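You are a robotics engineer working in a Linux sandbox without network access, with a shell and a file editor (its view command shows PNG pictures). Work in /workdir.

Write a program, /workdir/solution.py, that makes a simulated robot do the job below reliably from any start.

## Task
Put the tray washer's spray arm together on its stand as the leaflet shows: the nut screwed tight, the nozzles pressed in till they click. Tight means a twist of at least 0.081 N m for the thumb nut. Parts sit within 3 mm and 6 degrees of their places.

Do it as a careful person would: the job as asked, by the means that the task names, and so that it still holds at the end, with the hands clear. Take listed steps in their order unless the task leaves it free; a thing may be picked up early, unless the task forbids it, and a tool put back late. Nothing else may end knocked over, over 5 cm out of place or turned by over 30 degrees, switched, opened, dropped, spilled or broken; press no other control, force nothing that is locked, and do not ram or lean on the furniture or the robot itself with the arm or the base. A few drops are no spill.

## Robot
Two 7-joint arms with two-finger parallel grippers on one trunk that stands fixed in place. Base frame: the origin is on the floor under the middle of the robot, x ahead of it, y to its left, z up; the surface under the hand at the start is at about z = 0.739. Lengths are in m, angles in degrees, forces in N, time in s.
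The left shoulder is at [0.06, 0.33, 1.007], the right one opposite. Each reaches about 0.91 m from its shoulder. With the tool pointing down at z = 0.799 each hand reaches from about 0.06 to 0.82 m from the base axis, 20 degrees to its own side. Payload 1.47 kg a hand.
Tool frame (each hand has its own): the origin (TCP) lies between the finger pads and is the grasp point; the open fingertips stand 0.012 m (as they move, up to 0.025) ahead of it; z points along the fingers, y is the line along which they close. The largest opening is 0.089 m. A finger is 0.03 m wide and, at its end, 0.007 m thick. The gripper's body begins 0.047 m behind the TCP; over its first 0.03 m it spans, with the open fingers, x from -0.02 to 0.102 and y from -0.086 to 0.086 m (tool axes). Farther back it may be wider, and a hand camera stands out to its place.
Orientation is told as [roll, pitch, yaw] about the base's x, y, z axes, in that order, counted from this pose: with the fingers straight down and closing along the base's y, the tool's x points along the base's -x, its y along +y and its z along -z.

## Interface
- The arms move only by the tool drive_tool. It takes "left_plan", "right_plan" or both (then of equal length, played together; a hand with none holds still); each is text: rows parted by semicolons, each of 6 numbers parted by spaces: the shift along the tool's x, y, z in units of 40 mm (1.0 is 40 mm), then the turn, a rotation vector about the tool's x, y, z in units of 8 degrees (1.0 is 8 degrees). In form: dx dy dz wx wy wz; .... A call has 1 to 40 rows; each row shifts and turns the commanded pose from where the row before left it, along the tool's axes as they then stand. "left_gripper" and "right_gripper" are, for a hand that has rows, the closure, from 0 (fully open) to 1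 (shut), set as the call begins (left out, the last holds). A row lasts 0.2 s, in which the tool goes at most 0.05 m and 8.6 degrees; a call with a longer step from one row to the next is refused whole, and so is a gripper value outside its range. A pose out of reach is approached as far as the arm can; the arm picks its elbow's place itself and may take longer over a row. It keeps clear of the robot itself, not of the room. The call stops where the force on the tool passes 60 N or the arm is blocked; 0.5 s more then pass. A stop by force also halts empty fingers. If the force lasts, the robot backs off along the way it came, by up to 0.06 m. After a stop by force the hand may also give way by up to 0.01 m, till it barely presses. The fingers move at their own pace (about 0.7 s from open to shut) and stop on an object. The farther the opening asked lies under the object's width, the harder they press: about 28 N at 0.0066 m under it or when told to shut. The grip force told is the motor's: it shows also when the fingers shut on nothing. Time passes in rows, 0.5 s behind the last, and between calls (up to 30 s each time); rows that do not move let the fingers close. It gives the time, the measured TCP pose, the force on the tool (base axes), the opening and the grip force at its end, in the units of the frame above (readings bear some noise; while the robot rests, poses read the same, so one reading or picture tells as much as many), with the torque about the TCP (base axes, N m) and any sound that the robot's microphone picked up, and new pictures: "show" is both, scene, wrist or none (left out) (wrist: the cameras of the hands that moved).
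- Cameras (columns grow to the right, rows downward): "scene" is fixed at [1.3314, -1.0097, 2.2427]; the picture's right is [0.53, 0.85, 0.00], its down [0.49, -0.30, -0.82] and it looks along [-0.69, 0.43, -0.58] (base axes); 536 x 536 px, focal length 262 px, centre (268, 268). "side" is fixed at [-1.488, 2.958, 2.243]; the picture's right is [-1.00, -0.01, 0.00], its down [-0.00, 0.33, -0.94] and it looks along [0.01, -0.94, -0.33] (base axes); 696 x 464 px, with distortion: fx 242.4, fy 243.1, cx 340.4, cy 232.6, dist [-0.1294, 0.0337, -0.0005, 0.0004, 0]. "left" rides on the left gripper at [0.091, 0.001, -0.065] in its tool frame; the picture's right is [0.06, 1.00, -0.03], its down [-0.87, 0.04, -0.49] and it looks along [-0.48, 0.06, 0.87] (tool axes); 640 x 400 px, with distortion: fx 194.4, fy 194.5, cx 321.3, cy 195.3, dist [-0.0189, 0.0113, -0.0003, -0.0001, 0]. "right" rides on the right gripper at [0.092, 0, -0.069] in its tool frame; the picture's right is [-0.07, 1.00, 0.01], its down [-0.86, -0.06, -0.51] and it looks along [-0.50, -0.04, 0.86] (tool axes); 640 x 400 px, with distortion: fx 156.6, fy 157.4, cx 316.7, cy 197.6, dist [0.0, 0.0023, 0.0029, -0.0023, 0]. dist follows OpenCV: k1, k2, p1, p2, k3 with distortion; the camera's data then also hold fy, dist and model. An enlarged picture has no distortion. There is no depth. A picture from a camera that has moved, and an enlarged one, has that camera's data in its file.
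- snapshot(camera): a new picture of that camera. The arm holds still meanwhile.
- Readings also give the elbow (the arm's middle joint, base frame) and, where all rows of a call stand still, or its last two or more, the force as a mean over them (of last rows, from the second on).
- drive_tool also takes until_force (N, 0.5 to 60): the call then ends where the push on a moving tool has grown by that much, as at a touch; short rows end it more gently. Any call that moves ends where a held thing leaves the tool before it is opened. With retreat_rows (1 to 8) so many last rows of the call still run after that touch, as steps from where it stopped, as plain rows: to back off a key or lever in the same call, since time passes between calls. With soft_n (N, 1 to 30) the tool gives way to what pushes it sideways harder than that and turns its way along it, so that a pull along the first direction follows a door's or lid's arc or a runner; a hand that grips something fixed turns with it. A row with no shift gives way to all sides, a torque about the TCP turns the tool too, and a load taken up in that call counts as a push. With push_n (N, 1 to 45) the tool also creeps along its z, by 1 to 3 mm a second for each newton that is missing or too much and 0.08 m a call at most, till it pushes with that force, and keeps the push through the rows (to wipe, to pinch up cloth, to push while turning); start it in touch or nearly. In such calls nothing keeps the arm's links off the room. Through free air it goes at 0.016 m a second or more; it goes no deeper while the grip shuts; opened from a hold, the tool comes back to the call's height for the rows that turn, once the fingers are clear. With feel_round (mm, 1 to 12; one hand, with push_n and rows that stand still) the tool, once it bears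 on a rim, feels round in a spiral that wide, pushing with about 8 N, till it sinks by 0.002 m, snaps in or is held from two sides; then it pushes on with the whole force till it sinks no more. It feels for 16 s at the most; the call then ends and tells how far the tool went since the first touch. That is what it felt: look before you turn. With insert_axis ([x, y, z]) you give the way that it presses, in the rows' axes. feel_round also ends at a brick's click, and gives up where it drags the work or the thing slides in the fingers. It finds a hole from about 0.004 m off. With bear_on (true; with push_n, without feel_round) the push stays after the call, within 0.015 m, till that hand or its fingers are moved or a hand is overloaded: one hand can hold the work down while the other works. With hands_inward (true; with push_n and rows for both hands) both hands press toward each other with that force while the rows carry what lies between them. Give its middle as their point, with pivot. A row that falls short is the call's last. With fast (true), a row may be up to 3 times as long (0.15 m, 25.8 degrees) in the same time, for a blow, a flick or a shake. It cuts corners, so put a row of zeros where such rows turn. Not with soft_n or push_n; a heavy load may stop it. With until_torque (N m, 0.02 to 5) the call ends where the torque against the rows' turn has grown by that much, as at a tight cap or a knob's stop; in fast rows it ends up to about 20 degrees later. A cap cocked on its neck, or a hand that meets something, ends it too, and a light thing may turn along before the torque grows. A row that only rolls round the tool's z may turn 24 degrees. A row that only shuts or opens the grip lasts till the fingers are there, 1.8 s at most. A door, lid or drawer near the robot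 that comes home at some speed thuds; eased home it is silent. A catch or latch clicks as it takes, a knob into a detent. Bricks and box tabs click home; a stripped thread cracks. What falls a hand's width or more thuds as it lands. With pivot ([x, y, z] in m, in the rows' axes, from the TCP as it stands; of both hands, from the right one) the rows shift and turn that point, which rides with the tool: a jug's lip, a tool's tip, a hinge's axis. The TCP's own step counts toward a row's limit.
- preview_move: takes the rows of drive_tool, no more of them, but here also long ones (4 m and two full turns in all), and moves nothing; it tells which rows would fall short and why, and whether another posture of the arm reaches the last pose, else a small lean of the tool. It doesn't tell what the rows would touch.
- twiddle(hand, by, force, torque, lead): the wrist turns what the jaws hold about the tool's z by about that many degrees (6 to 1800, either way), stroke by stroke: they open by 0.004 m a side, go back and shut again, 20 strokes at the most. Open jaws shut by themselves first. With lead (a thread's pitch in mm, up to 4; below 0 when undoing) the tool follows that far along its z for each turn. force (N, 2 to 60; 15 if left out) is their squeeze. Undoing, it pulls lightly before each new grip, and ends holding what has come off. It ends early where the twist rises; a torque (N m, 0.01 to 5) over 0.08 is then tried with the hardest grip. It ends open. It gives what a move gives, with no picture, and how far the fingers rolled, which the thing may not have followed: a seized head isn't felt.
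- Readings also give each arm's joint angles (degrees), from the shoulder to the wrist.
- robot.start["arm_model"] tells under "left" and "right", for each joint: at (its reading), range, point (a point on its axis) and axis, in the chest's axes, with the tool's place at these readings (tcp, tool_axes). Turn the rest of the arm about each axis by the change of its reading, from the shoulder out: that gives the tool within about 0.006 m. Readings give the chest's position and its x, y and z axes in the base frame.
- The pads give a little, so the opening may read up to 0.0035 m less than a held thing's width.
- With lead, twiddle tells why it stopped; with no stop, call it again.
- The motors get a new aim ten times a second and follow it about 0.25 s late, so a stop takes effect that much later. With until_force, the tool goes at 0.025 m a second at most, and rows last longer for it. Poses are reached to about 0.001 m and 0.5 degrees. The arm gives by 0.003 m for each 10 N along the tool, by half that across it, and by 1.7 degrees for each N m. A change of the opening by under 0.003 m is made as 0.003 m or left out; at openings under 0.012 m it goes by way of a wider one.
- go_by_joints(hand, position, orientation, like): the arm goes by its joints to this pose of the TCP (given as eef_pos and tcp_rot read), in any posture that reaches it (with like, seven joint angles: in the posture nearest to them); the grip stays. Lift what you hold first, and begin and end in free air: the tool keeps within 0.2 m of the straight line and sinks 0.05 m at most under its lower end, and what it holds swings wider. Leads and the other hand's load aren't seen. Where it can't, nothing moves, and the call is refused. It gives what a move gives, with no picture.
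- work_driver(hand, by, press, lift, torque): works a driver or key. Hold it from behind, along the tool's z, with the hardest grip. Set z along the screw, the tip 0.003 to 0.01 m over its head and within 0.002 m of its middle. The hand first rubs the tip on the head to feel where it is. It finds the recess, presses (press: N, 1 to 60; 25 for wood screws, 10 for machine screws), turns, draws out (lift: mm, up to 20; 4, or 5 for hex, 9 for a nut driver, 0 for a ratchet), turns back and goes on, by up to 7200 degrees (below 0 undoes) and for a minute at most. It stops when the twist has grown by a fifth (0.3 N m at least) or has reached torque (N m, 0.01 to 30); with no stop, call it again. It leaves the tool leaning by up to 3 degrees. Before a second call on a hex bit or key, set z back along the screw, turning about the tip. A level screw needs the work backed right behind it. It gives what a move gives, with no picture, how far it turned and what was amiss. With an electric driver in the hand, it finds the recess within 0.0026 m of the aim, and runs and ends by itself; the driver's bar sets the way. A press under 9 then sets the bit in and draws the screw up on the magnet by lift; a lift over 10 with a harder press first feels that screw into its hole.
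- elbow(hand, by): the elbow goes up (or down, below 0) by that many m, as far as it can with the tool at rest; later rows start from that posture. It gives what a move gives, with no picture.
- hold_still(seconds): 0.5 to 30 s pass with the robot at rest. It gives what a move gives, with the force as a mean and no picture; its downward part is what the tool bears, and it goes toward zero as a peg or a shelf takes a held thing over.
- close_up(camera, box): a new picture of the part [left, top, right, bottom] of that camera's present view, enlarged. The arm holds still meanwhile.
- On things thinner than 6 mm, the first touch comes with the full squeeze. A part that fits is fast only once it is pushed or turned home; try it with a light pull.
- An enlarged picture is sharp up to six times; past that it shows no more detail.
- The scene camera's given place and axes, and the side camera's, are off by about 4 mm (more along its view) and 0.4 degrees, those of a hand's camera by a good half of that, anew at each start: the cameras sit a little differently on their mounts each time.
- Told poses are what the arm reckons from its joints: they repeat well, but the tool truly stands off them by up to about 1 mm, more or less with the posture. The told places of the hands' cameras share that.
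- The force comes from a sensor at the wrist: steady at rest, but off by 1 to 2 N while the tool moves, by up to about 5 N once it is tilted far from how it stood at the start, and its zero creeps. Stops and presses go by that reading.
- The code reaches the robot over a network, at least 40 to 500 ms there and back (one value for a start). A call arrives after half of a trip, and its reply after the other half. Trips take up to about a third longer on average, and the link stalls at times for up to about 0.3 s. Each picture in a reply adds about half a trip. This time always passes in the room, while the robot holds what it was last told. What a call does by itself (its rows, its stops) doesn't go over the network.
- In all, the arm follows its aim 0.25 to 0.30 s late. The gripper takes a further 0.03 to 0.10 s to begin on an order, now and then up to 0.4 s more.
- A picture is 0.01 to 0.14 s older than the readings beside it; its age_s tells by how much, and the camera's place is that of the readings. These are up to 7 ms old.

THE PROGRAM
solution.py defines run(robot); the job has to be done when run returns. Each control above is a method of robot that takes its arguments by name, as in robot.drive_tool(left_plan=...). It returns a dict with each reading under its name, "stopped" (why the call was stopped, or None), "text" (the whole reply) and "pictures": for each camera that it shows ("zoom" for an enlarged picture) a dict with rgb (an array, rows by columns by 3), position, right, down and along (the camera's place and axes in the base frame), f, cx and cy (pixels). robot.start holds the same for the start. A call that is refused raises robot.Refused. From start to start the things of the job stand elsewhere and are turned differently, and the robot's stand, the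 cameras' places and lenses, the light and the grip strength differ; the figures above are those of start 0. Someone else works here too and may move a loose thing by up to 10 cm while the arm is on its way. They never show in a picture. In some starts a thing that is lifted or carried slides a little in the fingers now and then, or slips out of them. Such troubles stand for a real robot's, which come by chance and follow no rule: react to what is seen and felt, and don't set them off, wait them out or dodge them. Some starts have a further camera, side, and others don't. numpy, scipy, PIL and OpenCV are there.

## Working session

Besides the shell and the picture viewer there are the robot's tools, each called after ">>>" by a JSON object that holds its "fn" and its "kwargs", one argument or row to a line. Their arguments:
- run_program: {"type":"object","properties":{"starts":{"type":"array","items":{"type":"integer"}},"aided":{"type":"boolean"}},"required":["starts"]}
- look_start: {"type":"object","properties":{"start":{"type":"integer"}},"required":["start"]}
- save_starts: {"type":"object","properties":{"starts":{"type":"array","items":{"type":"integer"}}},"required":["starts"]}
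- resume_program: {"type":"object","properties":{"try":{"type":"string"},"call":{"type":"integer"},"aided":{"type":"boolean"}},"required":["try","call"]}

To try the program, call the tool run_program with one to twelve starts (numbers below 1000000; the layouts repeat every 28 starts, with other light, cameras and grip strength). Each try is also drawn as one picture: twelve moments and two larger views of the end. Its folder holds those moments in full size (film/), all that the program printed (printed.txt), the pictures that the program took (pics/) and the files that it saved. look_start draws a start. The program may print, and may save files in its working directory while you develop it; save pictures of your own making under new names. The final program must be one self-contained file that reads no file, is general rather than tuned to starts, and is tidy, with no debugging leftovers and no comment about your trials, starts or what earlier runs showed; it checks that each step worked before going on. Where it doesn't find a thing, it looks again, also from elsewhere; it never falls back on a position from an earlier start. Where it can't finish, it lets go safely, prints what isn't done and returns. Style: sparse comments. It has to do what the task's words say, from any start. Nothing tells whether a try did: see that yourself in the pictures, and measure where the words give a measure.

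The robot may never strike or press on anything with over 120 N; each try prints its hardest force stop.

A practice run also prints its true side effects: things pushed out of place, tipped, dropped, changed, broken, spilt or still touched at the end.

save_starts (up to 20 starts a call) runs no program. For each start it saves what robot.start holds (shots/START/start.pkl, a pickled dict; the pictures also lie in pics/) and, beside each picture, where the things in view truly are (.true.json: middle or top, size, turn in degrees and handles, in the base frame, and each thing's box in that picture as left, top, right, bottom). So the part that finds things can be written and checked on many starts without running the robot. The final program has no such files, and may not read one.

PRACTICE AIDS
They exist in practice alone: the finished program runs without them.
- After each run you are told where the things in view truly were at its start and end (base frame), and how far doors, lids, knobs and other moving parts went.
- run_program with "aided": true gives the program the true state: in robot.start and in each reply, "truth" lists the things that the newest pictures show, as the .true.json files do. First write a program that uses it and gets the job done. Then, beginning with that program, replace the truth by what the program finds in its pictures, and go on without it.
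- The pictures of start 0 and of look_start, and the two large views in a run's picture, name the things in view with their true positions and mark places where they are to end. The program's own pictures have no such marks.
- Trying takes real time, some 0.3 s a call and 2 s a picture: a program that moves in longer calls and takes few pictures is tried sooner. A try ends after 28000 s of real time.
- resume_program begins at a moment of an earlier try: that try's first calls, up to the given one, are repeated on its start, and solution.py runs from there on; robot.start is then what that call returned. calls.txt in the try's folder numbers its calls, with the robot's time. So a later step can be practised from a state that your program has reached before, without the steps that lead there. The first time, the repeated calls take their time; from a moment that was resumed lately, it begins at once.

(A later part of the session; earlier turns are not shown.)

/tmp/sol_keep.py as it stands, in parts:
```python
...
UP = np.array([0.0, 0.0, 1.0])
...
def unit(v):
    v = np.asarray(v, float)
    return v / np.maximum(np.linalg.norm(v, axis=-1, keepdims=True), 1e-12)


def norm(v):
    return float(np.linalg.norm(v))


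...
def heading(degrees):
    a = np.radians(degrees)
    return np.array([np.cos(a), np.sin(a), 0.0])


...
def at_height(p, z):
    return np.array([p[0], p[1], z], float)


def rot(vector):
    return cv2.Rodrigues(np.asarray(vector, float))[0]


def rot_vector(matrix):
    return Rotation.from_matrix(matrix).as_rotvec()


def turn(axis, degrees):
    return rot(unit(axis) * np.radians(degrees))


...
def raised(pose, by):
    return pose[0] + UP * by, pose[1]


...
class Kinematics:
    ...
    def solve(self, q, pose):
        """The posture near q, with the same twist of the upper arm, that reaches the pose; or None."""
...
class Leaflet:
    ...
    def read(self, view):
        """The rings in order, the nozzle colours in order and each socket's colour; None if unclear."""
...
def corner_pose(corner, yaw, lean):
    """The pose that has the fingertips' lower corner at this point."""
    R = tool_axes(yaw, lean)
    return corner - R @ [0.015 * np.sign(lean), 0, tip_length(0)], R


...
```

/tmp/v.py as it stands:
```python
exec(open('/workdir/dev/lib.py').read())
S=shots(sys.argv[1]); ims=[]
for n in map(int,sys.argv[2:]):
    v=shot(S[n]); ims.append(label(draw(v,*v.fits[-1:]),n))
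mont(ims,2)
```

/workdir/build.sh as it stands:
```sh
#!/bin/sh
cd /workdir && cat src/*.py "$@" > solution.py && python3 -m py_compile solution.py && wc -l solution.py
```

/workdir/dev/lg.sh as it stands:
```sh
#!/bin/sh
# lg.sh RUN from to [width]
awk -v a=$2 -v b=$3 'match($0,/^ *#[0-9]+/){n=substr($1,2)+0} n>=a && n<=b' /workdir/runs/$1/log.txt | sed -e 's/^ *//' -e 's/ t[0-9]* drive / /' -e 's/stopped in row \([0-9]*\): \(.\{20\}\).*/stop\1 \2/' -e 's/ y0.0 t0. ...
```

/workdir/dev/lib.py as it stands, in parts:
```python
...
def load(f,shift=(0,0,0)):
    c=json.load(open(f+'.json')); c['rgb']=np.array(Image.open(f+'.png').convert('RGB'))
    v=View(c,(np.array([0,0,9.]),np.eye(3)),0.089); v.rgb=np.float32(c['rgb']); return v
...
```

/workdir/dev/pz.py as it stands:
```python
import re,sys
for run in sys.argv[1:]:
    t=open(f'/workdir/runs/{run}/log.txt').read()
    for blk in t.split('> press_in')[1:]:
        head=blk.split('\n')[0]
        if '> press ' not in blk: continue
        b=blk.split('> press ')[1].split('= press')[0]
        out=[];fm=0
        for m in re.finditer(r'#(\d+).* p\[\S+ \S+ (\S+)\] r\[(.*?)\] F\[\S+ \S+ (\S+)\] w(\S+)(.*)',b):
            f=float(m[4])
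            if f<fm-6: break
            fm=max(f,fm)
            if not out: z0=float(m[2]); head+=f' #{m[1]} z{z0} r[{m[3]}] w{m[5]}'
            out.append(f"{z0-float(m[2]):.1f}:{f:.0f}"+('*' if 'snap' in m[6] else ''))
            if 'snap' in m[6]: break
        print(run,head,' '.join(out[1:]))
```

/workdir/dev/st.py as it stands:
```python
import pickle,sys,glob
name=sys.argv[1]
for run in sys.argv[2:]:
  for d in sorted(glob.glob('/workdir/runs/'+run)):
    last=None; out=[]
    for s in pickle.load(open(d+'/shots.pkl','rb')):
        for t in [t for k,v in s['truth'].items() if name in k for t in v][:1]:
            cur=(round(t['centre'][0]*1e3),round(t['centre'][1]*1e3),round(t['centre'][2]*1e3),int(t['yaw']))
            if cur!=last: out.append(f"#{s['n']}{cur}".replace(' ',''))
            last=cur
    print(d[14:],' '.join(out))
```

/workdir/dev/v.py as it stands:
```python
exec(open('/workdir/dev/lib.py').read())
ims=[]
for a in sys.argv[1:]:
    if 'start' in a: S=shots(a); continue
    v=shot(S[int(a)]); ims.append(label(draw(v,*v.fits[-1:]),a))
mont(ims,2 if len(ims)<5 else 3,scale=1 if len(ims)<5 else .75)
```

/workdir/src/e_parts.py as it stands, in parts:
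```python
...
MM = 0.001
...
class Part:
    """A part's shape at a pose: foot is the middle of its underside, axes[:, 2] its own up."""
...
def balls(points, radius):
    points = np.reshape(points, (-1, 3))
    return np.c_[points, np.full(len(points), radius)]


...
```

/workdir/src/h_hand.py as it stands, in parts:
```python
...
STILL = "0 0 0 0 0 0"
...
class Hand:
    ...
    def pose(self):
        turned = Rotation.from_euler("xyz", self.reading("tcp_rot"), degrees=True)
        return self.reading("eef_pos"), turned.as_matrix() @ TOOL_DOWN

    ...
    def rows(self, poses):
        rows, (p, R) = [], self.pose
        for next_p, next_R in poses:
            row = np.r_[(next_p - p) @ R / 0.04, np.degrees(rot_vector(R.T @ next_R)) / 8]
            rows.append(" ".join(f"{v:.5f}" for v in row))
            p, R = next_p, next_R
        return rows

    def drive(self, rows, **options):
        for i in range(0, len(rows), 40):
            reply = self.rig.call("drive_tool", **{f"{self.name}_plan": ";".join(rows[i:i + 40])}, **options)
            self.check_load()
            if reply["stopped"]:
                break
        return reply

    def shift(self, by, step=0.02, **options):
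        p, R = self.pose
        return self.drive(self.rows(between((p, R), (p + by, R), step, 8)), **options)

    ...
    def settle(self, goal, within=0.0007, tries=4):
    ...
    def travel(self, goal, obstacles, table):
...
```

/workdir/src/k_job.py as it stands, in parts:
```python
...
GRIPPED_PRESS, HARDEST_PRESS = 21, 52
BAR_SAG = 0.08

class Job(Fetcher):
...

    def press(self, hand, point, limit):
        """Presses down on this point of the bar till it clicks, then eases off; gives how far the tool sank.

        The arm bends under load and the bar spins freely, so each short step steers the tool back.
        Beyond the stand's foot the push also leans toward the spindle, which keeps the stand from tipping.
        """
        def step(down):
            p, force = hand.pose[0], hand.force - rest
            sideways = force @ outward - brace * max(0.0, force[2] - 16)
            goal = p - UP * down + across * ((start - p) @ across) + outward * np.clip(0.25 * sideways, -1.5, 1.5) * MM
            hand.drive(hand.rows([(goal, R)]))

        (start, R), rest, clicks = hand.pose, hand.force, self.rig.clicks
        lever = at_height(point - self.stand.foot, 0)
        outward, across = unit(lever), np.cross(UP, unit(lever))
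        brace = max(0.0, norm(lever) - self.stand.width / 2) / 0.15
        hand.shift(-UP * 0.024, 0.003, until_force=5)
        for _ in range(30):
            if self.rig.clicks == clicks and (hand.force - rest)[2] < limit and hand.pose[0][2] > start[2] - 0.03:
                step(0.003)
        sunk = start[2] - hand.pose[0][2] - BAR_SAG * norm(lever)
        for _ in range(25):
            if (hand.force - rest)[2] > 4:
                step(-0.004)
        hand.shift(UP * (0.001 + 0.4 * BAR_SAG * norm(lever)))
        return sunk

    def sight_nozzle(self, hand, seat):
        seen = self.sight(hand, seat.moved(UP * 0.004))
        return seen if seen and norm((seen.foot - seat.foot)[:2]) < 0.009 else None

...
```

```bash
cd /workdir; dev/lg.sh 027_start44 262 293 | grep "^#\|= sight_n" | cut -c1-90 | awk 'NR<5||NR%3==0'; python3 dev/pz.py 027_start44 | head -1; echo; dev/lg.sh 027_start4 76 109 | grep -v "^[>=] "
```

```text
#262 r gripper=0.663 p[519.8 -550.1 1119.6] r[-0 -0 155] F[-0.4 0.1 0] w30.0 T-0.02 
#263 t369 go_by l  p[519.7 550.5 1119.3] r[0 0 -155] F[-0.7 0.1 0] w31.6 T0.0 
#264 t370 go_by r  p[767.1 -8.7 891.9] r[0 20 -150] F[-0.9 0.1 -0.4] w30.0 T-0.03 
#265 close_up r
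#266 r gripper=1 p[768 -8.8 893.2] r[0 20 -150] F[-0.4 0 0.1] w0.0 T-0.03 
#269 r  p[766.9 -10.5 857.8] r[0 20 -150] F[0.4 -0.3 3.7] w0.0 T-0.04 
#272 r  p[767.6 -10.8 857.5] r[-0 20 -150] F[-0.9 -0.9 11.5] w0.0 T0.0 
#275 r  p[767.4 -10.8 856.5] r[0 20 -150] F[-1.1 -0.4 18.5] w0.0 T0.01 
#278 r  p[768 -10.8 855.7] r[0 20 -150] F[-1.2 -0.4 25.9] w0.0 T-0.03 
#281 r  p[768 -11.6 856.2] r[0 20 -150] F[-1.6 0 4.7] w0.0 T-0.03 stops so far: 1 | stop1 
#284 r  p[767.8 -11.9 856] r[-0 20 -150] F[-0.5 0.1 11] w0.0 T-0.02 stops so far: 1
#287 r  p[768.2 -11.9 855.5] r[-0 20 -150] F[-1.3 -0.1 19] w0.0 T-0.02 stops so far: 1
#290 r  p[768.2 -11.8 855.1] r[0 20 -149] F[-1.1 -0.7 25.3] w0.0 T-0.01 stops so far: 1
#293 r  p[768.4 -12.1 856.2] r[-0 20 -150] F[-1.4 0.1 3.9] w0.0 T-0.01 stops so far: 2 | s
027_start44  blue -47.7 False #241 z847.0 r[0 20 135] w17.6 0.4:3 1.2:6 1.4:8 1.7:11 2.7:12 4.8:14 4.9:15 5.1:18 5.3:20 9.4:19 9.8:21 9.7:17

#76 r  p[745 -319.5 832.1] r[0 -0 -115] F[0.1 0.3 -4.4] w34.5 T0.0 
#77 close_up r
fit <bar [743.6 -323 812] y65.1 t0.4> q0.41 
fit <bar [745.4 -319.2 809.8] y65.1 t6.9> q0.40 
#78 t110 go_by r  p[743.8 -320 878.8] r[-0 -0 -115] F[-0.2 0.6 -5.5] w34.5 T0.0 
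#79 t112 go_by r  p[654.8 1.7 894.8] r[-0 -0 -140] F[0.2 0 -4.2] w34.5 T0.01 
#80 close_up r
fit <stand [653.1 0.4 797.5] err[1.1 0.4 1.5] tt0> q0.49 
fit <stand [653 -0.5 796.2] err[1 -0.5 0.2] tt0> q0.72 
fit <stand [653.1 2.2 800.6] err[1.1 2.2 4.6] tt0> q0.58 
#81 close_up r
fit <bar [655.4 2.4 879.3] y40.3 t0.4> q0.34 
fit <bar [655.4 1.9 876] y40.3 t4.7> q0.49 
#82 r  p[651.7 -1.1 878.2] r[0 5 -140] F[0.1 0.3 -3.8] w34.5 T0.0 
#83 r  p[650.7 -2.1 874.7] r[-0 4 -140] F[0.4 0.6 -4.5] w34.5 T0.0 
#84 r  p[651 -1.1 877.1] r[0 5 -140] F[-0.1 0.4 -4.2] w34.5 T-0.01 
#85 r  p[651.2 -2 876] r[-0 5 -140] F[-0.1 0.1 -4.1] w34.5 T-0.01 
#86 r until_force=6 p[651.7 -2.1 874.3] r[-0 5 -140] F[0.9 0.5 -1.7] w34.5 T0.0 stop4 the force on the too
#87 r  p[651.5 -2.2 874.2] r[-0 5 -140] F[0.3 0.3 0.9] w34.5 T0.0 
#88 r  p[651.5 -2.2 874.2] r[-0 5 -140] F[-0.6 -0.1 4.6] w34.5 T0.0 
#89 r  p[651.9 -2 874.2] r[-0 5 -140] F[-0.7 -0.4 6.4] w34.5 T0.0 
#90 r feel_round=4 push_n=9 insert_axis=(3) p[652.5 -1.6 874.1] r[-0 5 -141] F[0.4 2.6 2.8] w34.5 T0.0 the right tool went since the first touch: [0.0005, 0.0002, -0.0002
#91 r  p[651.8 -3.2 874.5] r[-0 4 -140] F[0.4 1.5 -1.4] w34.5 T0.0 
#92 r until_force=6 p[652.9 -2.6 874.3] r[-0 5 -140] F[1.2 0.9 -1.4] w34.5 T-0.01 stop3 the force on the too
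#93 r  p[652.8 -2.7 874.3] r[-0 5 -140] F[0.9 0.7 0.8] w34.5 T0.0 
#94 r  p[653 -2.5 874.2] r[-0 5 -140] F[0.4 0.3 4] w34.5 T0.0 
#95 r  p[653.4 -2.1 873.9] r[-0 5 -140] F[0.5 0.4 5.2] w34.5 T0.0 
#96 r feel_round=4 push_n=9 insert_axis=(3) p[649.4 -2.1 874.5] r[0 5 -140] F[1.7 -0.3 3.9] w34.5 T-0.01 the right tool went since the first touch: [-0.0041, -0.0003, 0.0
#97 r  p[647.3 -1.5 874.7] r[-0 5 -140] F[1.2 0.5 -1.3] w34.5 T-0.01 
#98 r until_force=6 p[648.2 -0.1 874.4] r[-0 5 -140] F[0.9 1.3 -2] w34.5 T-0.01 stop4 the force on the too
#99 r  p[648.1 -0.1 874.4] r[-0 5 -140] F[0.6 0.7 1] w34.5 T0.0 
#100 r  p[648.3 0.1 874.3] r[-0 5 -140] F[0.2 0.8 4.3] w34.5 T0.0 
#101 r  p[649.4 1 874.3] r[0 5 -140] F[0.5 0.5 6] w34.5 T0.0 
#102 r feel_round=4 push_n=9 insert_axis=(3) p[648.7 3 873.9] r[-0 5 -140] F[-0.1 1.4 4.1] w34.5 T0.0 the right tool went since the first touch: [-0.0007, 0.0024, -0.0002
#103 r  p[647.5 1.6 874.4] r[-0 4 -140] F[0.2 1 -3] w34.5 T0.0 
#104 r until_force=6 p[649.1 2.7 874] r[-0 5 -140] F[1.1 0.8 -1.9] w34.5 T0.0 stop4 the force on the too
#105 r  p[649 2.7 874] r[-0 5 -140] F[0.4 0.5 0.7] w34.5 T0.0 
#106 r  p[649.3 2.9 873.9] r[0 5 -140] F[0.3 0.6 4.2] w34.5 T0.0 
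#107 r  p[650 3.4 874] r[0 5 -140] F[0.3 0.3 5.3] w34.5 T0.0 
#108 r feel_round=4 push_n=9 insert_axis=(3) p[646.8 5.8 873.6] r[0 5 -140] F[3 1.6 2.3] w34.5 T0.01 the right tool went since the first touch: [-0.0029, 0.0028, 0.0001]
#109 r  p[645.9 7.3 876.5] r[-0 5 -140] F[0.2 -0.1 -4.7] w34.5 T0.0 
!! thread Trouble('the bar does not go down the spindle')
```

```bash
cd /workdir && grep "#281" runs/027_start44/log.txt | cut -c80-300; dev/lg.sh 027_start4 55 75 | grep -v "^[>] \|go_by" | cut -c1-130; python3 dev/st.py "spray" 027_start4 027_start3; python3 dev/v.py 027_start4 69 81 027_start3 115 027_start0 384 2>&1 | tail -1; dev/lg.sh 027_start3 56 66 | grep -v "^[>] " | cut -c1-150
```

```text
 stops so far: 1 | stopped in row 1: the arm was blocked; the commanded pose is now the measured one
#55 r  p[652.2 -0.4 850.5] r[0 0 -150] F[0.8 0.4 -0.1] w30.9 T0.0 
#56 r  p[652.1 -0.4 850.4] r[0 0 -150] F[0.2 0.3 -0.1] w30.9 T0.0 
#57 r until_force=6 p[652.4 -0 818.4] r[0 0 -150] F[-0.7 0 3.5] w30.9 T0.0 
= lower True 
#58 r gripper=0.496 p[652.1 -0.2 815.6] r[0 0 -150] F[0.4 0.4 0.4] w45.3 T0.0 
#59 r  p[652 -0.5 904.9] r[0 0 -150] F[-0.1 0.5 0.3] w45.3 T0.0 
#60 close_up r
fit <stand [652.8 -0.3 797.5] err[0.8 -0.3 1.5] tt0> q0.51 
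fit <stand [652.5 -0.5 796.5] err[0.5 -0.5 0.5] tt0> q0.56 
fit <stand [652.5 -0.5 796.5] err[0.5 -0.5 0.5] tt0> q0.56 
= aim_at_spindle <yellow [652.5 -0.5 796.2] err[0.5 -0.5 0.2] tt0> 
#61 close_up r
fit <yellow [652.3 -0.2 796.1] err[0.3 -0.2 0.1] tt0> q0.58 
= rise_over -0.000128 
= plan_nudge right -140 15 (-15, -10, -10) -> <bar [755.7 -271.8 758.6] y69.0 t0.0> 
#62 r gripper=1 p[652.1 -0.5 904.6] r[0 0 -150] F[0.1 0.4 -0.1] w0.0 T0.0 
#64 close_up r
fit <bar [794.4 -283.5 758.6] y84.1 t0.0 err[0.4 -0.5 0.6] tt0> q0.69 
= confirm <bar [794.4 -283.5 758.6] y84.1 t0.0 err[0.4 -0.5 0.6] tt0> 
#65 r  p[815.8 -426.8 812.1] r[0 15 173] F[0 0.4 0.1] w0.0 T-0.01 
#66 r until_force=6 p[816.1 -426.8 787.5] r[0 15 173] F[0.3 0.6 0.9] w0.0 T-0.02 
#67 r until_force=12 p[735.6 -413.6 785.8] r[0 10 173] F[0.9 0.2 0.6] w0.0 T-0.02 
#68 r  p[735.8 -414.3 841.8] r[0 10 173] F[0.5 0.3 0] w0.0 T-0.01 
#69 snapshot r
#70 r gripper=0.455 p[735.7 -414 841.6] r[0 10 173] F[0.5 0.6 0.1] w48.0 T-0.02 
#72 close_up r
fit <bar [745.2 -319.2 758.6] y65.3 t0.0> q0.44 
= confirm <bar [745.2 -319.2 758.6] y65.3 t0.0> 
#73 r  p[745.3 -319.4 806.1] r[0 0 -115] F[0.4 0.3 0.3] w48.0 T0.0 
#74 r until_force=6 p[745.4 -319.6 776.6] r[0 0 -115] F[0.1 0.4 0.1] w48.0 T0.0 
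#75 r gripper=1 p[745.4 -319.6 776.8] r[0 0 -115] F[-0.4 0.6 0.5] w34.5 T0.1 
027_start4 #7(794,-283,758,84) #69(765,-276,758,65) #77(765,-276,811,65) #80(691,33,871,40) #81(692,33,871,40) #111(684,38,863,40) #113(690,31,872,40) #141(686,34,853,32) #145(644,48,869,100) #175(641,54,883,100) #177(641,44,875,100) #178(640,45,875,100) #205(643,54,873,100) #207(641,44,875,100) #211(641,45,876,100) #212(641,44,876,100)
027_start3 #7(483,135,748,-89) #68(493,135,748,-86) #102(535,54,748,-86) #111(535,54,804,-86) #115(694,-7,864,120) #145(684,-11,863,120) #147(693,-7,862,120) #148(693,-8,863,120) #177(683,-9,861,120) #179(693,-7,861,120) #180(693,-8,862,120) #207(693,-6,861,120) #209(693,-8,862,120) #210(693,-9,862,120)
#56 close_up l
fit <black [717.2 -49.4 786] err[-0.8 -0.4 -1] tt0> q0.60 
= rise_over 0.000893 
#57 l gripper=0.447 p[716.4 -48.9 900.3] r[0 20 120] F[0.7 0.1 0] w49.2 T0.0 
#58 t80 go_by l  p[482 134.7 821.8] r[0 20 -88] F[0.3 -0.1 -0.1] w49.2 T-0.02 
#59 close_up l
fit <bar [481.9 134.9 745.4] y91.2 t0.0 err[-1.1 -0.1 -2.6] tt0> q0.75 
= confirm <bar [481.9 134.9 745.4] y91.2 t0.0 err[-1.1 -0.1 -2.6] tt0> 
#60 l  p[481 134.6 796.6] r[0 20 -88] F[0.2 0 0.3] w49.2 T-0.01 
#61 l  p[483.2 134 796.9] r[-0 20 -89] F[0.5 -0.1 -0.1] w49.2 T0.0 
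#62 l  p[481.7 133.4 796.6] r[0 20 -89] F[0 -0.1 0.3] w49.2 T-0.02 
#63 l until_force=6 p[481.6 134.7 767.6] r[0 20 -89] F[0.6 -0.1 0] w49.2 T0.0 
#64 l gripper=1 p[481.4 134.1 767.6] r[0 20 -89] F[0.1 0.4 0.2] w34.8 T0.0 
#65 l  p[481.5 133.8 823.2] r[0 20 -89] F[0.4 -0.2 0.4] w0.0 T-0.01 stop7 the held thing left 
!! close_on Trouble('the bar has left the fingers')
#66 t93 go_by l  p[519.8 550.5 1120.2] r[0 -0 -155] F[0.3 0.4 0.5] w0.0 T0.0 
```

```bash
cd /workdir && dev/lg.sh 027_start0 60 61; dev/lg.sh 027_start0 383 384;  dev/lg.sh 027_start0 206 212 | grep -v "^[>] " ; python3 dev/pz.py 027_start0 | head -1; dev/lg.sh 027_start0 230 240 | grep "fit <blue\|!!"; dev/lg.sh 027_start27 38 60 | grep -v "go_by\|snapshot" | head -30 | cut -c1-130
```

```text
#60 close_up l
fit <stand [708.9 74.7 787.7] err[-0.1 -0.3 0.7] tt0> q0.68 
fit <stand [709 74.7 787.9] err[-0 -0.3 0.9] tt0> q0.71 
fit <stand [709 74.7 787.9] err[-0 -0.3 0.9] tt0> q0.71 
= aim_at_spindle <black [709 74.7 787.6] err[-0 -0.3 0.6] tt0> 
> rise_over left <black [709 74.7 787.6] err[-0 -0.3 0.6] tt0>
#61 close_up l
fit <black [709 74.7 790.6] err[0 -0.3 3.6] tt0> q0.48 
= rise_over inf 
!! thread Trouble('the black ring is not seen in its place')
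> back_off 
> thread black True
> go_and_look [0.709 0.0747 0.8355]
#383 t578 go_by r  p[819.4 -5 874.8] r[0 40 176] F[0.2 0.4 0.3] w18.1 T-0.05 
> aim_at_socket right <red [827.3 -5.6 814.3] y145.5 t0.0>
#384 close_up r
fit <bar [710 75 802] y145.5 t0.0 err[-0 0 0] tt0> q0.00 
fit <bar [710 75 802] y145.5 t0.0 err[-0 0 0] tt0> q0.00 
!! aim_at_socket Trouble('the bar is not seen on its stand')
> back_off 
> press_in red -143 True
> find_bar 
> go_and_look [0.71 0.075 0.8355]
#206 l until_force=6 p[546.1 -173.2 787.9] r[0 10 105] F[0.3 -0.2 -0.3] w31.6 T0.02 
#207 l gripper=1 p[546.2 -173.2 788.1] r[0 10 105] F[0.1 0 -0.3] w17.5 T0.02 
#208 l  p[545.8 -173.9 842.6] r[0 10 105] F[-0.2 0 -0.4] w17.5 T0.02 
= fetch left 
#209 close_up l
fit <blue [545.6 -173.9 813.6] y-75.1 t0.1 err[-0.4 -0.9 0.6] tt0> q0.68 
fit <blue [545.6 -173.9 813.6] y-75.1 t0.3 err[-0.4 -0.9 0.6] tt0> q0.65 
#210 t355 go_by l  p[545.6 -173.7 862.2] r[0 10 105] F[0.1 -0.1 0] w17.5 T0.01 
#211 t356 go_by l  p[747.6 45.3 873.4] r[-0 10 155] F[-0.2 0.4 -0.4] w17.5 T0.01 
#212 close_up l
fit <bar [710.4 74.4 802] y140.2 t0.0 err[0.4 -0.6 0] tt0> q0.73 
fit <bar [710.7 74.1 802.2] y140.3 t0.6 err[0.7 -0.9 0.2] tt0> q0.76 
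= aim_at_socket <blue [747.2 43.8 815] y140.2 t0.0> 
027_start0  blue -47.7 False #216 z851.5 r[-0 11 155] w17.5 0.3:3 0.7:7 0.8:10 0.9:12 1.0:14 0.9:16 1.3:19 2.3:21 2.6:16
fit <blue [709.4 74.6 890.3] y-20.0 t4.9 err[-3.6 0.6 -2.7] tt12> q0.35 
fit <blue [713.2 73.2 894.2] y-20.0 t11.8 err[0.2 -0.8 1.2] tt12> q0.47 
!! present Trouble('the blue nozzle has to be gripped anew')
> confirm left <black [791 298 751.4] err[-1 -1 -1.6] tt0>
#39 close_up l
fit <black [802.2 293.8 751.4] err[10.2 -5.2 -1.6] tt0> q0.28 
> look_round left <black [791 298 751.4] err[-1 -1 -1.6] tt0>
> take_stock (.) . (black)
> go_and_look [0.631 0.332 0.7568]
= go_and_look left 
> confirm left <black [631 332 751.4]>
#42 close_up l
fit <black [634 327.6 751.4]> q0.11 
fit <black [644.5 362.1 751.4]> q0.11 
fit <black [632.9 304.3 751.4]> q0.12 
fit <black [602.1 299.5 751.4]> q0.13 
> look_round left <black [631 332 751.4]>
> take_stock (.) . (black)
> go_and_look [0.633 0.256 0.7568]
= go_and_look left 
> confirm left <black [633 256 751.4]>
#45 close_up l
fit <black [632.9 227.3 751.4]> q0.12 
fit <black [630.7 279.6 751.4]> q0.13 
fit <black [636.1 255 751.4]> q0.11 
> look_round left <black [633 256 751.4]>
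> take_stock (.) . (black)
> take <black [589 142 751.4]> left 45 -10
#47 l gripper=0.476 p[632.8 256.6 841.6] r[0 0 180] F[-0.4 0.2 0.3] w46.7 T0.01 
> confirm left <black [589 142 751.4]>
#49 close_up l
fit <black [601.2 140.1 751.4]> q0.19 
> look_round left <black [589 142 751.4]>
```

```bash
cd /workdir && dev/lg.sh 027_start0 213 216 | grep -v "^[>] "; python3 dev/v.py 027_start0 61 384 213 027_start27 39 40 027_start4 72
```

```text
#213 close_up l
fit <blue [746.9 44.2 844.3] y-24.8 t0.5 err[0.9 -0.8 0.3] tt1> q0.60 
fit <blue [747 44.1 844.5] y-24.8 t0.6 err[1 -0.9 0.5] tt1> q0.57 
#214 l  p[746.8 43.4 856.7] r[-0 10 155] F[-0.1 -0.2 -0.5] w17.5 T0.03 
#215 l  p[747.9 45.3 858.5] r[0 10 155] F[-0.4 -0.2 -0.3] w17.5 T0.02 
= present (<blue [746.9 44 814.3] y140.3 t0.0>, ([747.9 44.9 844.1] y155 l-10)) 
#216 l until_force=5 p[748.7 45.1 851.5] r[-0 11 155] F[0.1 0.1 0.8] w17.5 T0.01 stop7 the force on the too
```

View /workdir/pics/a.png

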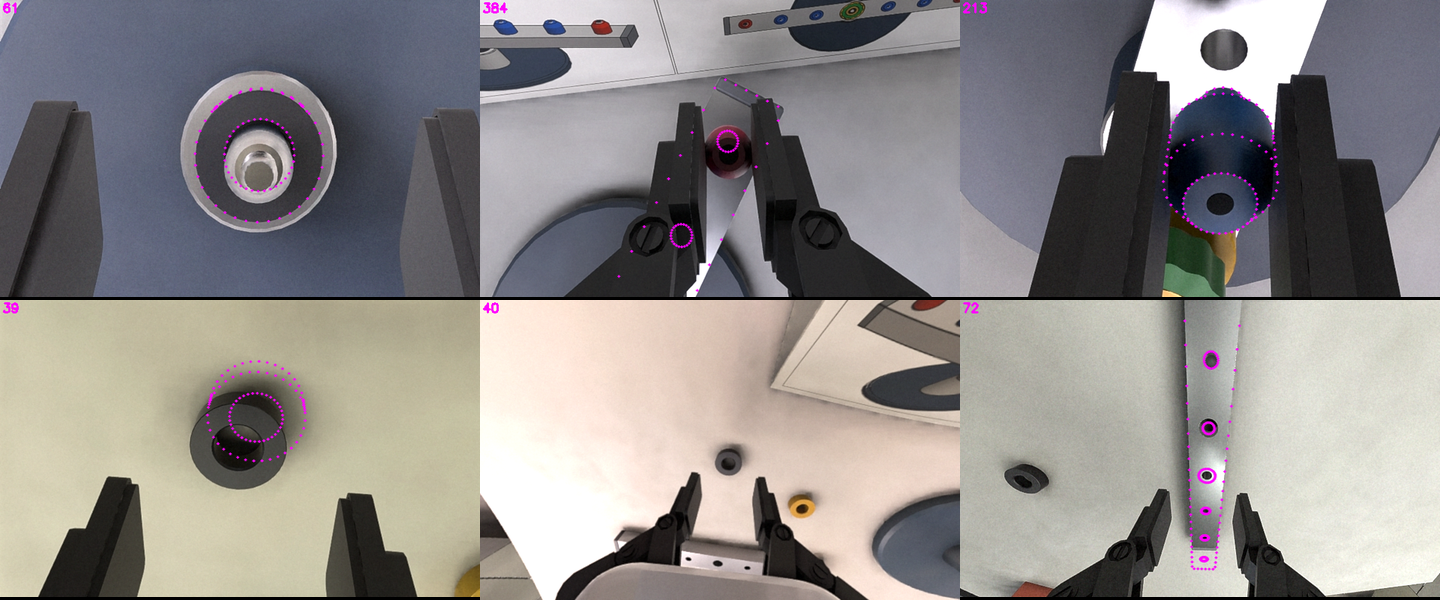

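```bash
cd /workdir
cat > dev/pz.py <<'E'
import re,sys
for run in sys.argv[1:]:
    t=open(f'/workdir/runs/{run}/log.txt').read()
    for blk in t.split('> press_in')[1:]:
        c=re.findall(r'= confirm <\w+ \[(\S+) (\S+)',blk)
        for b in blk.split('> press ')[1:]:
            head=blk.split('\n')[0][:-5]+(' from(%.0f,%.0f)'%tuple(map(float,c[-1])) if c else '')
            b=b.split('= press')[0]; out=[];fm=0
            for m in re.finditer(r'#(\d+).* p\[\S+ \S+ (\S+)\] r\[(.*?)\] F\[\S+ \S+ (\S+)\] w(\S+)(.*)',b):
                f=float(m[4])
                if f<fm-3.5 and 'snap' not in m[6]: break
                fm=max(f,fm)
                if not out: z0=float(m[2]); head+=f' #{m[1]} z{z0} r[{m[3]}] w{m[5]}'
                out.append(f"{z0-float(m[2]):.1f}:{f:.0f}"+('*' if 'snap' in m[6] else ''))
                if 'snap' in m[6]: break
            print(run[4:],head,' '.join(out[1:]))
E
python3 dev/pz.py 027_start34 027_start0; python3 dev/pz.py 026_start34 | cut -c1-62
```

```text
start34  blue -47.7  from(660,74) #248 z853.1 r[0 0 110] w18.4 0.3:3 0.8:7 3.4:6 3.8:9 4.5:11 5.2:15 5.8:16 7.0:18 9.7:18*
start34  blue 47.7  from(662,124) #283 z851.5 r[0 -0 107] w18.0 0.3:3 0.6:6 2.0:8 2.8:12 3.7:15 4.0:18 4.5:20 7.6:18*
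start34  blue -95.4  from(607,80) #314 z850.4 r[0 -0 -70] w18.0 0.8:4 1.7:8 2.1:9 3.2:13 4.9:14 5.2:18 5.7:21 6.4:24
start34  blue -95.4  from(607,80) #336 z858.1 r[0 0 -70] w0.0 0.6:5 1.0:9 1.3:11 1.4:15 2.0:19 2.2:21 2.6:24 3.4:27 3.8:31 4.3:33 8.3:32*
start34  blue 95.4  from(665,175) #375 z849.9 r[-0 -0 109] w18.4 0.4:3 1.2:7 3.5:8 4.4:12 4.9:15 5.2:18 6.0:21
start34  blue 95.4  from(665,175) #396 z857.8 r[-0 0 109] w0.0 0.7:4 1.1:8 1.5:12 1.7:15 2.0:19 2.4:22 3.0:25 3.6:28 3.8:32 7.7:30*
start34  red -143  from(609,130) #432 z848.4 r[0 10 -71] w18.4 0.7:4 1.5:8 2.2:10 4.1:12 4.7:14 5.5:17 6.3:20 7.0:23
start34  red -143  from(609,130) #454 z854.5 r[0 0 -56] w0.0 1.0:5 1.5:8 2.4:12 2.9:14 3.1:17 3.6:21 4.2:23 4.9:26 5.4:30 5.8:32 6.2:36 6.4:39 10.1:39*
start34  red 143  from(610,177) #496 z847.4 r[0 0 108] w18.4 1.0:5 1.5:8 3.0:10 3.5:13 6.0:14 6.6:17 7.0:21
start34  red 143  from(610,177) #516 z855.4 r[0 0 108] w0.0 1.1:4 1.6:7 2.1:11 2.6:15 3.4:19 3.8:21 4.8:26 5.3:28 5.6:31 6.3:36 7.4:39 7.8:42 8.1:47 8.6:50 9.0:55
start0  blue -47.7  from(546,-173) #216 z851.5 r[-0 11 155] w17.5 0.3:3 0.7:7 0.8:10 0.9:12 1.0:14 0.9:16 1.3:19 2.3:21
start0  blue -47.7 from(765,298) #262 z845.9 r[-0 -12 -52] w17.3 0.2:2 0.6:5 1.1:8 1.6:10 3.2:12 5.7:12*
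start0  blue 47.7  from(598,-166) #292 z849.1 r[0 10 144] w18.1 0.7:3 2.7:4 3.5:6 4.4:9 5.4:12 8.0:12 9.1:14*
start0  blue -95.4  from(552,-222) #324 z844.4 r[0 20 160] w18.1 0.3:3 1.0:6 1.7:7 2.7:10 3.4:11 5.6:11 7.2:12*
start0  blue 95.4  from(604,-214) #356 z843.0 r[0 10 -125] w17.5 0.5:4 0.8:6 1.6:8 2.6:10 5.0:10 6.1:12*
start34  blue -47.7  from(664,176) #269 z850.7 r[-0 -0 107] w1
start34  blue -47.7  from(664,176) #301 z860.6 r[0 0 107] w0.0
start34  blue 47.7  from(660,75) #346 z851.0 r[0 0 108] w18.4 
start34  blue -95.4  from(607,78) #388 z849.1 r[0 0 -72] w18.0
start34  blue -95.4  from(607,78) #417 z858.0 r[0 0 -72] w0.0 
start34  blue 95.4  from(662,125) #463 z846.1 r[0 -0 108] w18.
start34  red -143  from(609,129) #502 z846.4 r[0 10 -72] w18.0
start34  red -143 from(611,179) #553 z844.3 r[-0 10 123] w18.0
```

```bash
cd /workdir
ls shots | tr '\n' ' '; cat > dev/rs.py <<'E'

import pickle as _pk
np.set_printoptions(precision=1,suppress=True)
def job(robot,n,stand,scale):
    class R: start=_pk.load(open(f'/workdir/shots/{n}/start.pkl','rb'))
    J=Job(R); J.rig.robot=robot; J.rig.state.update(robot.start); J.scale=scale; J.stand=Part('stand',stand,scale); J.table=stand[2]
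    call=J.rig.call
    def c(control,**k):
        r=call(control,**k); h='left' if 'left_plan' in k else 'right'; S=J.rig.state
        if control=='drive_tool' and J.verbose==1: print('%.1f:%.0f%s%s'%(S[h+'_eef_pos'][2]*1e3,S[h+'_contact_force'][2],'*' if r.get('heard') else '','!' if r['stopped'] else ''),end=' ')
        if control=='drive_tool' and J.verbose==2: print('t%.1f'%S['time_s'],np.array(S[h+'_eef_pos'])*1e3,S[h+'_tcp_rot'],S[h+'_contact_force'],r.get('heard') or '',(r['stopped'] or '')[:60])
        return r
    J.rig.call=c; J.verbose=1
    return J
def tr(robot,hand):
    o=robot.snapshot(camera=hand.name); print()
    for t in o['truth']:
        if t['name'] in('spray arm',) or 'nozzle' in t['name'] and norm((np.array(t['centre'])-hand.pose[0])[:2])<.03: print(t['name'],t['centre'],t['yaw'],t['tilt'])
E
python3 - <<'E'
p='/workdir/src/k_job.py'; s=open(p).read()
a=s.index('    def press(self'); b=s.index('    def sight_nozzle(')
s=s[:a]+'''    def press(self, hand, mouth, limit):
        """Presses toward this socket's mouth till it clicks, then eases off; gives how far the nozzle sank.

        The bar sags and spins freely and the arm bends under load, so the tool leans with the socket and each
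        short step steers it back. The push leans toward the spindle, which also keeps the stand from tipping.
        """
        def step(down, axes):
            p, force = hand.pose[0], hand.force - rest
            sideways = force @ outward - BAR_SAG * force[2] - brace * max(0.0, force[2] - 22)
            goal = p - UP * down + across * ((start - p) @ across) + outward * np.clip(0.25 * sideways, -1.5, 1.5) * MM
            hand.drive(hand.rows([(goal, axes)]))

        (start, R), rest, clicks = hand.pose, hand.force, self.rig.clicks
        lever = at_height(mouth - self.stand.foot, 0)
        outward, across = unit(lever), np.cross(UP, unit(lever))
        brace, sag = max(0.0, norm(lever) - self.stand.width / 2) / 0.25, rot(across * BAR_SAG)
        hand.settle((mouth + sag @ (start - mouth), sag @ R), tries=2)
        hand.shift(-UP * 0.024, 0.003, until_force=5)
        for _ in range(30):
            if self.rig.clicks == clicks and (hand.force - rest)[2] < limit and hand.pose[0][2] > start[2] - 0.03:
                step(0.003, sag @ R)
        sunk = start[2] - hand.pose[0][2] - BAR_SAG * norm(lever)
        for _ in range(25):
            if (hand.force - rest)[2] > 4:
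                step(-0.004, sag @ R)
        hand.shift(UP * (0.001 + 0.4 * BAR_SAG * norm(lever)))
        return sunk

'''+s[b:]
s=s.replace('BAR_SAG = 0.08','BAR_SAG = 0.075')
open(p,'w').write(s)
E
cat > dev/e1.py <<'E'
def run(robot):
    J=job(robot,34,[.573,-.069,.743],1.024); h=J.hands[0]
    J.press(h,h.pose[0]-UP*.042,26); tr(robot,h)
E
./build.sh dev/rs.py dev/e1.py; dev/lg.sh 027_start34 495 496;  dev/lg.sh 027_start34 515 516; dev/lg.sh 027_start34 530 534
```

```text
0 1 10 11 12 14 16 17 18 19 21 22 24 25 27 28 3 34 4 42 44 6 7 8 1789 solution.py
#495 l  p[526.3 67.9 861.2] r[0 0 108] F[-0.3 0.2 -0.7] w18.4 T0.01 
= present (<red [527 68.8 820.3] y107.9 t0.0>, ([526.8 68.2 847] y108 l-0)) 
> press left [0.526 0.0684 0.8221] 21
#496 l until_force=5 p[527.1 68.1 847.4] r[0 0 108] F[-0.3 0.6 1.4] w18.4 T0.0 stop8 the force on the too
#515 l  p[524.7 68.4 868.1] r[0 0 108] F[-0.2 0.2 -0.6] w0.0 T0.01 
> press left [0.5246 0.0681 0.8375] 52
#516 l until_force=5 p[525.5 68.1 855.4] r[0 0 108] F[0 -0.1 1.4] w0.0 T0.02 stop8 the force on the too
#530 l  p[525.8 67.2 846.8] r[-0 0 108] F[-4 12.3 49.9] w0.0 T0.0 
#531 l  p[526.1 67.8 846.4] r[0 0 108] F[-6.1 15.7 55.1] w0.0 T-0.06 
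#532 l  p[525.2 67.1 846.8] r[0 0 108] F[-2.2 12.3 48.5] w0.0 T0.11 
#533 l  p[524 66.4 847.1] r[0 0 108] F[-2.1 11.7 43.6] w0.0 T0.12 
#534 l  p[522.1 65.7 844.3] r[0 0 107] F[-2.9 8.7 33.8] w0.0 T0.03 heard: snap
```

>>> {"fn": "resume_program", "kwargs": {
  "try": "027_start34",
  "call": 495,
  "aided": true
}}

```text
start 34: the program ran to its end; ended at 631 s after 18 calls; force stops 0; side effects: wj nozzle5 is still touched; picture: runs/028_start34/film.png
truly, at the start (base frame, m): spindle stand middle [0.572, -0.069, 0.792], turned 88.0 degrees; yellow bearing ring middle [0.609, -0.175, 0.748], turned -24.0 degrees; black bearing ring middle [0.501, -0.302, 0.748], turned 75.0 degrees; spray arm middle [0.874, -0.127, 0.753], turned 103.0 degrees; red nozzle middle [0.609, 0.128, 0.763], turned 88.0 degrees; blue nozzle middle [0.665, 0.177, 0.763], turned 137.0 degrees; blue nozzle middle [0.662, 0.076, 0.763], turned 37.0 degrees; blue nozzle middle [0.607, 0.078, 0.763], turned 133.0 degrees; blue nozzle middle [0.663, 0.126, 0.763], turned -50.0 degrees; red nozzle middle [0.611, 0.179, 0.763], turned -137.0 degrees; thumb nut middle [0.503, 0.205, 0.75], turned 99.0 degrees; leaflet middle [0.386, -0.068, 0.872], turned 100.0 degrees; descaling basin middle [0.369, 0.421, 0.784], turned 131.0 degrees; nozzle holder middle [0.636, 0.127, 0.751], turned 88.0 degrees
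truly, at the end (base frame, m): spindle stand middle [0.573, -0.069, 0.792], turned 88.0 degrees; black bearing ring middle [0.573, -0.068, 0.822], turned 114.0 degrees; spray arm middle [0.572, -0.069, 0.808], turned 108.0 degrees; red nozzle middle [0.617, -0.206, 0.826], turned 108.0 degrees; blue nozzle middle [0.541, 0.024, 0.816], turned 78.0 degrees; blue nozzle middle [0.587, -0.114, 0.822], turned 57.0 degrees; blue nozzle middle [0.602, -0.16, 0.824], turned -177.0 degrees; blue nozzle middle [0.557, -0.022, 0.818], turned -34.0 degrees; red nozzle middle [0.526, 0.071, 0.819], turned 166.0 degrees; thumb nut middle [0.573, -0.069, 0.836], turned 145.0 degrees; nozzle holder middle [0.636, 0.127, 0.751], turned 88.0 degrees; leaflet middle [0.386, -0.068, 0.872], turned 100.0 degrees; descaling basin middle [0.369, 0.421, 0.784], turned 131.0 degrees; citric acid box middle [0.314, -0.521, 0.768], turned 80.0 degrees
860.5:-1 847.0:1! 846.2:4 845.5:8 844.5:10 843.4:13 841.5:14 840.7:18 839.9:20 839.6:23 838.9:27 839.2:22 840.1:16 840.5:12 841.2:8 842.0:3 845.1:-0 
spray arm [0.572, -0.069, 0.808] 108.0 2
red nozzle [0.526, 0.071, 0.819] 166.0 4
```

```bash
cd /workdir && cat > dev/e1.py <<'E'
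def run(robot):
    J=job(robot,34,[.573,-.069,.743],1.024); h=J.hands[0]
    start,R=h.pose; mouth=start-UP*.042
    o=unit(at_height(mouth-J.stand.foot,0)); a=np.cross(UP,o); sag=rot(a*.075); R=sag@R
    def step(down,R):
        p,f=h.pose[0],h.force
        h.drive(h.rows([(p-UP*down+a*((start-p)@a)+o*np.clip(.25*(f@o-.075*f[2]),-1.5,1.5)*MM,R)]))
    h.settle((mouth+sag@(start-mouth),R),tries=2); h.shift(-UP*.024,.003,until_force=5)
    while h.force[2]<20: step(.003,R)
    print('twist')
    for k in range(1,24):
        step(0,R@turn(UP,4*k))
        if J.rig.clicks: break
    print(k*4); tr(robot,h)
E
./build.sh dev/rs.py dev/e1.py
```

```text
1800 solution.py
```

>>> {"fn": "resume_program", "kwargs": {
  "try": "027_start34",
  "call": 495,
  "aided": true
}}

```text
start 34: the program ran to its end; ended at 643 s after 33 calls; force stops 0; side effects: wj nozzle5 is still touched; picture: runs/029_start34/film.png
truly, at the start (base frame, m): spindle stand middle [0.572, -0.069, 0.792], turned 88.0 degrees; yellow bearing ring middle [0.609, -0.175, 0.748], turned -24.0 degrees; black bearing ring middle [0.501, -0.302, 0.748], turned 75.0 degrees; spray arm middle [0.874, -0.127, 0.753], turned 103.0 degrees; red nozzle middle [0.609, 0.128, 0.763], turned 88.0 degrees; blue nozzle middle [0.665, 0.177, 0.763], turned 137.0 degrees; blue nozzle middle [0.662, 0.076, 0.763], turned 37.0 degrees; blue nozzle middle [0.607, 0.078, 0.763], turned 133.0 degrees; blue nozzle middle [0.663, 0.126, 0.763], turned -50.0 degrees; red nozzle middle [0.611, 0.179, 0.763], turned -137.0 degrees; thumb nut middle [0.503, 0.205, 0.75], turned 99.0 degrees; leaflet middle [0.386, -0.068, 0.872], turned 100.0 degrees; descaling basin middle [0.369, 0.421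, 0.784], turned 131.0 degrees; nozzle holder middle [0.636, 0.127, 0.751], turned 88.0 degrees
truly, at the end (base frame, m): spindle stand middle [0.573, -0.069, 0.792], turned 88.0 degrees; yellow bearing ring middle [0.573, -0.069, 0.792], turned -11.0 degrees; black bearing ring middle [0.572, -0.068, 0.822], turned 113.0 degrees; spray arm middle [0.572, -0.069, 0.808], turned 107.0 degrees; red nozzle middle [0.615, -0.207, 0.831], turned 107.0 degrees; blue nozzle middle [0.543, 0.025, 0.812], turned 77.0 degrees; blue nozzle middle [0.586, -0.114, 0.824], turned 56.0 degrees; blue nozzle middle [0.6, -0.16, 0.828], turned -178.0 degrees; blue nozzle middle [0.557, -0.022, 0.817], turned -34.0 degrees; red nozzle middle [0.528, 0.071, 0.813], turned 74.0 degrees; thumb nut middle [0.573, -0.069, 0.836], turned 145.0 degrees; nozzle holder middle [0.636, 0.127, 0.751], turned 88.0 degrees; leaflet middle [0.386, -0.068, 0.872], turned 100.0 degrees; descaling basin middle [0.369, 0.421, 0.784], turned 131.0 degrees; citric acid box middle [0.314, -0.521, 0.768], turned 80.0 degrees
860.5:-1 847.0:1! 846.2:4 845.5:8 844.5:10 843.3:13 841.7:13 840.9:17 839.9:21 twist
839.5:20 839.8:18 839.7:19 839.5:19 839.5:19 839.4:18 839.4:18 839.2:20 839.2:19 839.1:20 839.1:19 839.1:19 839.0:20 838.9:20 838.9:20 838.8:19 838.8:20 838.7:19 838.8:20 838.8:20 838.8:20 838.8:19 838.7:20 92

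spray arm [0.572, -0.069, 0.808] 107.0 4
red nozzle [0.528, 0.071, 0.813] 74.0 5
```

```bash
cd /workdir
cat > dev/e1.py <<'E'
def run(robot):
    J=job(robot,44,[.739,.03,.737],1.024); h=J.hands[1]; J.verbose=2
    start,R=h.pose; mouth=start-UP*.042
    o=unit(at_height(mouth-J.stand.foot,0)); a=np.cross(UP,o)
    def step(F):
        p,f=h.pose[0],h.force
        h.drive(h.rows([(p+a*((start-p)@a)+o*np.clip(.25*(f@o-.075*f[2]),-1.5,1.5)*MM,R)])+[STILL]*2,push_n=F,bear_on=True,insert_axis=(-h.pose[1][2]).tolist())
    for F in list(range(9,46,4))+[45,45]:
        step(F)
        if J.rig.clicks: break
    for F in range(F-6,2,-6): step(F)
    h.shift(UP*.002); h.shift(UP*.002); h.shift(UP*.01)
    tr(robot,h)
E
./build.sh dev/rs.py dev/e1.py
```

```text
1799 solution.py
```

>>> {"fn": "resume_program", "kwargs": {
  "try": "027_start44",
  "call": 269,
  "aided": true
}}

```text
start 44: the program ran to its end; ended at 403 s after 23 calls; force stops 0; side effects: the hand isn't clear of wj nozzle1; picture: runs/030_start44/film.png
truly, at the start (base frame, m): spindle stand middle [0.739, 0.03, 0.786], turned -93.0 degrees; yellow bearing ring middle [0.753, 0.309, 0.742], turned -105.0 degrees; black bearing ring middle [0.699, -0.26, 0.742], turned -118.0 degrees; spray arm middle [0.537, 0.162, 0.746], turned -111.0 degrees; red nozzle middle [0.597, -0.266, 0.757], turned -162.0 degrees; blue nozzle middle [0.598, -0.152, 0.757], turned 179.0 degrees; blue nozzle middle [0.621, -0.222, 0.757], turned -14.0 degrees; blue nozzle middle [0.645, -0.178, 0.757], turned 152.0 degrees; blue nozzle middle [0.55, -0.24, 0.757], turned 115.0 degrees; red nozzle middle [0.574, -0.196, 0.757], turned -78.0 degrees; thumb nut middle [0.77, 0.238, 0.744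], turned -89.0 degrees; nozzle holder middle [0.597, -0.209, 0.745], turned -119.0 degrees
truly, at the end (base frame, m): spindle stand middle [0.739, 0.03, 0.786], turned -93.0 degrees; yellow bearing ring middle [0.739, 0.03, 0.785], turned -44.0 degrees; black bearing ring middle [0.739, 0.03, 0.815], turned -57.0 degrees; spray arm middle [0.738, 0.03, 0.8], turned 120.0 degrees; red nozzle middle [0.597, -0.266, 0.757], turned -162.0 degrees; blue nozzle middle [0.761, -0.012, 0.818], turned -121.0 degrees; blue nozzle middle [0.621, -0.222, 0.757], turned -14.0 degrees; blue nozzle middle [0.645, -0.178, 0.757], turned 152.0 degrees; blue nozzle middle [0.55, -0.24, 0.757], turned 115.0 degrees; red nozzle middle [0.574, -0.196, 0.757], turned -78.0 degrees; thumb nut middle [0.739, 0.03, 0.829], turned -129.0 degrees; leaflet middle [1.009, 0.018, 0.86], turned -100.0 degrees; nozzle holder middle [0.597, -0.209, 0.745], turned -118.0 degrees
t376.7 [767.1 -10.5 857.6] [0.2, 20.1, -149.7] [-0.8, -0.8, 7.5]  
t377.9 [767.9 -10.  857.2] [0.0, 20.5, -149.8] [-0.7, -0.5, 11.3]  
t379.1 [767.9 -10.  856.9] [0.0, 20.2, -149.8] [-0.6, -0.4, 15.9]  
t380.3 [767.7 -10.4 856.8] [0.1, 20.5, -149.8] [-0.1, -0.3, 19.0]  
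t381.5 [767.1 -10.4 856. ] [0.2, 20.0, -149.8] [-0.9, -0.6, 24.2]  
t382.7 [768.   -9.5 855.6] [0.3, 20.3, -149.8] [-0.8, -0.8, 27.8]  
t383.9 [767.1  -9.6 855.1] [0.1, 20.3, -149.9] [-0.5, -0.5, 30.5]  
t385.7 [768.2  -9.6 856.8] [0.2, 20.7, -149.9] [-0.7, -0.2, 3.9]  stopped in row 3 (right hand): the arm was blocked; the comm
t386.9 [769.7  -9.1 856. ] [0.3, 21.2, -149.8] [-0.9, -0.3, 18.4]  
t388.6 [770.9  -8.8 856.6] [-0.1, 21.4, -149.9] [-2.0, 0.0, 3.6]  stopped in row 3 (right hand): the arm was blocked; the comm
t389.8 [770.3  -9.6 856.2] [0.4, 21.3, -149.7] [-1.0, -0.5, 18.2]  
t391.5 [771.6  -9.9 856.5] [0.0, 21.3, -149.9] [-1.4, -0.2, 3.9]  stopped in row 3 (right hand): the arm was blocked; the comm
t392.7 [771.2 -10.2 855.8] [0.2, 21.3, -149.7] [-2.2, -0.2, 18.3]  
t393.9 [771.  -10.6 855.2] [0.5, 21.0, -149.8] [0.3, 0.9, 29.1]  
t395.1 [767.5 -12.7 854.5] [0.0, 19.9, -150.0] [0.2, -0.3, 28.0]  
t396.3 [767.  -12.7 854.6] [0.0, 19.6, -149.7] [0.8, 0.0, 22.9]  
t397.5 [766.3 -13.1 854.8] [0.0, 19.5, -149.8] [1.3, 0.3, 16.8]  
t398.8 [765.8 -13.  855.1] [0.0, 19.5, -149.9] [0.6, -0.6, 11.4]  
t399.9 [765.9 -11.7 855.6] [0.0, 19.5, -150.0] [-1.0, -0.3, 5.7]  
t400.8 [765.7 -11.7 856.1] [-0.1, 19.4, -149.9] [-0.9, 0.0, 4.1]  
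t401.6 [764.8 -11.6 856.8] [0.0, 19.3, -149.9] [-0.1, -0.2, 2.0]  
t402.4 [765.3 -11.9 866.1] [0.0, 19.3, -149.9] [-0.2, 0.0, -0.1]  

spray arm [0.738, 0.03, 0.8] 120.0 0
blue nozzle [0.761, -0.012, 0.818] -121.0 7
```

```bash
cd /workdir
cat > dev/e1.py <<'E'
def run(robot):
    J=job(robot,44,[.739,.03,.737],1.024); h=J.hands[1]; J.verbose=0
    h.shift(UP*.06)
    for reach,lean in ((.77,-20),(.70,-20),(.70,0),(.62,0),(.62,-30),(.85,-40)):
        pose=corner_pose(at_height(h.arm.shoulder+heading(-3)*reach,.737+.03),177,lean)
        h.travel(raised(pose,.1),balls([0,0,0],.01),.737); h.settle(pose)
        h.shift(-UP*.05,.003,until_force=3); start,R=h.pose; cp,cR=start,R; last=None
        while h.force[2]<52:
            p,r=h.pose; goal=(at_height(start,p[2]-.003),R)
            cp,cR=cp+cR@r.T@(goal[0]-p),cR@r.T@R
            o=h.drive(h.rows([goal]))
            if o['stopped']: break
            q=h.arm.solve(h.joints,(cp,cR)); q0=h.arm.solve(h.joints,h.pose)
            last=(h.force,(cp-h.pose[0])*1e3,np.degrees(rot_vector(cR@h.pose[1].T)),None if q is None or q0 is None else np.degrees(q-q0))
        print(reach,lean,bool(o['stopped']),*last)
        h.shift(UP*.08,.004); h.settle(raised(pose,.08))
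E
./build.sh dev/rs.py dev/e1.py
```

```text
1802 solution.py
```

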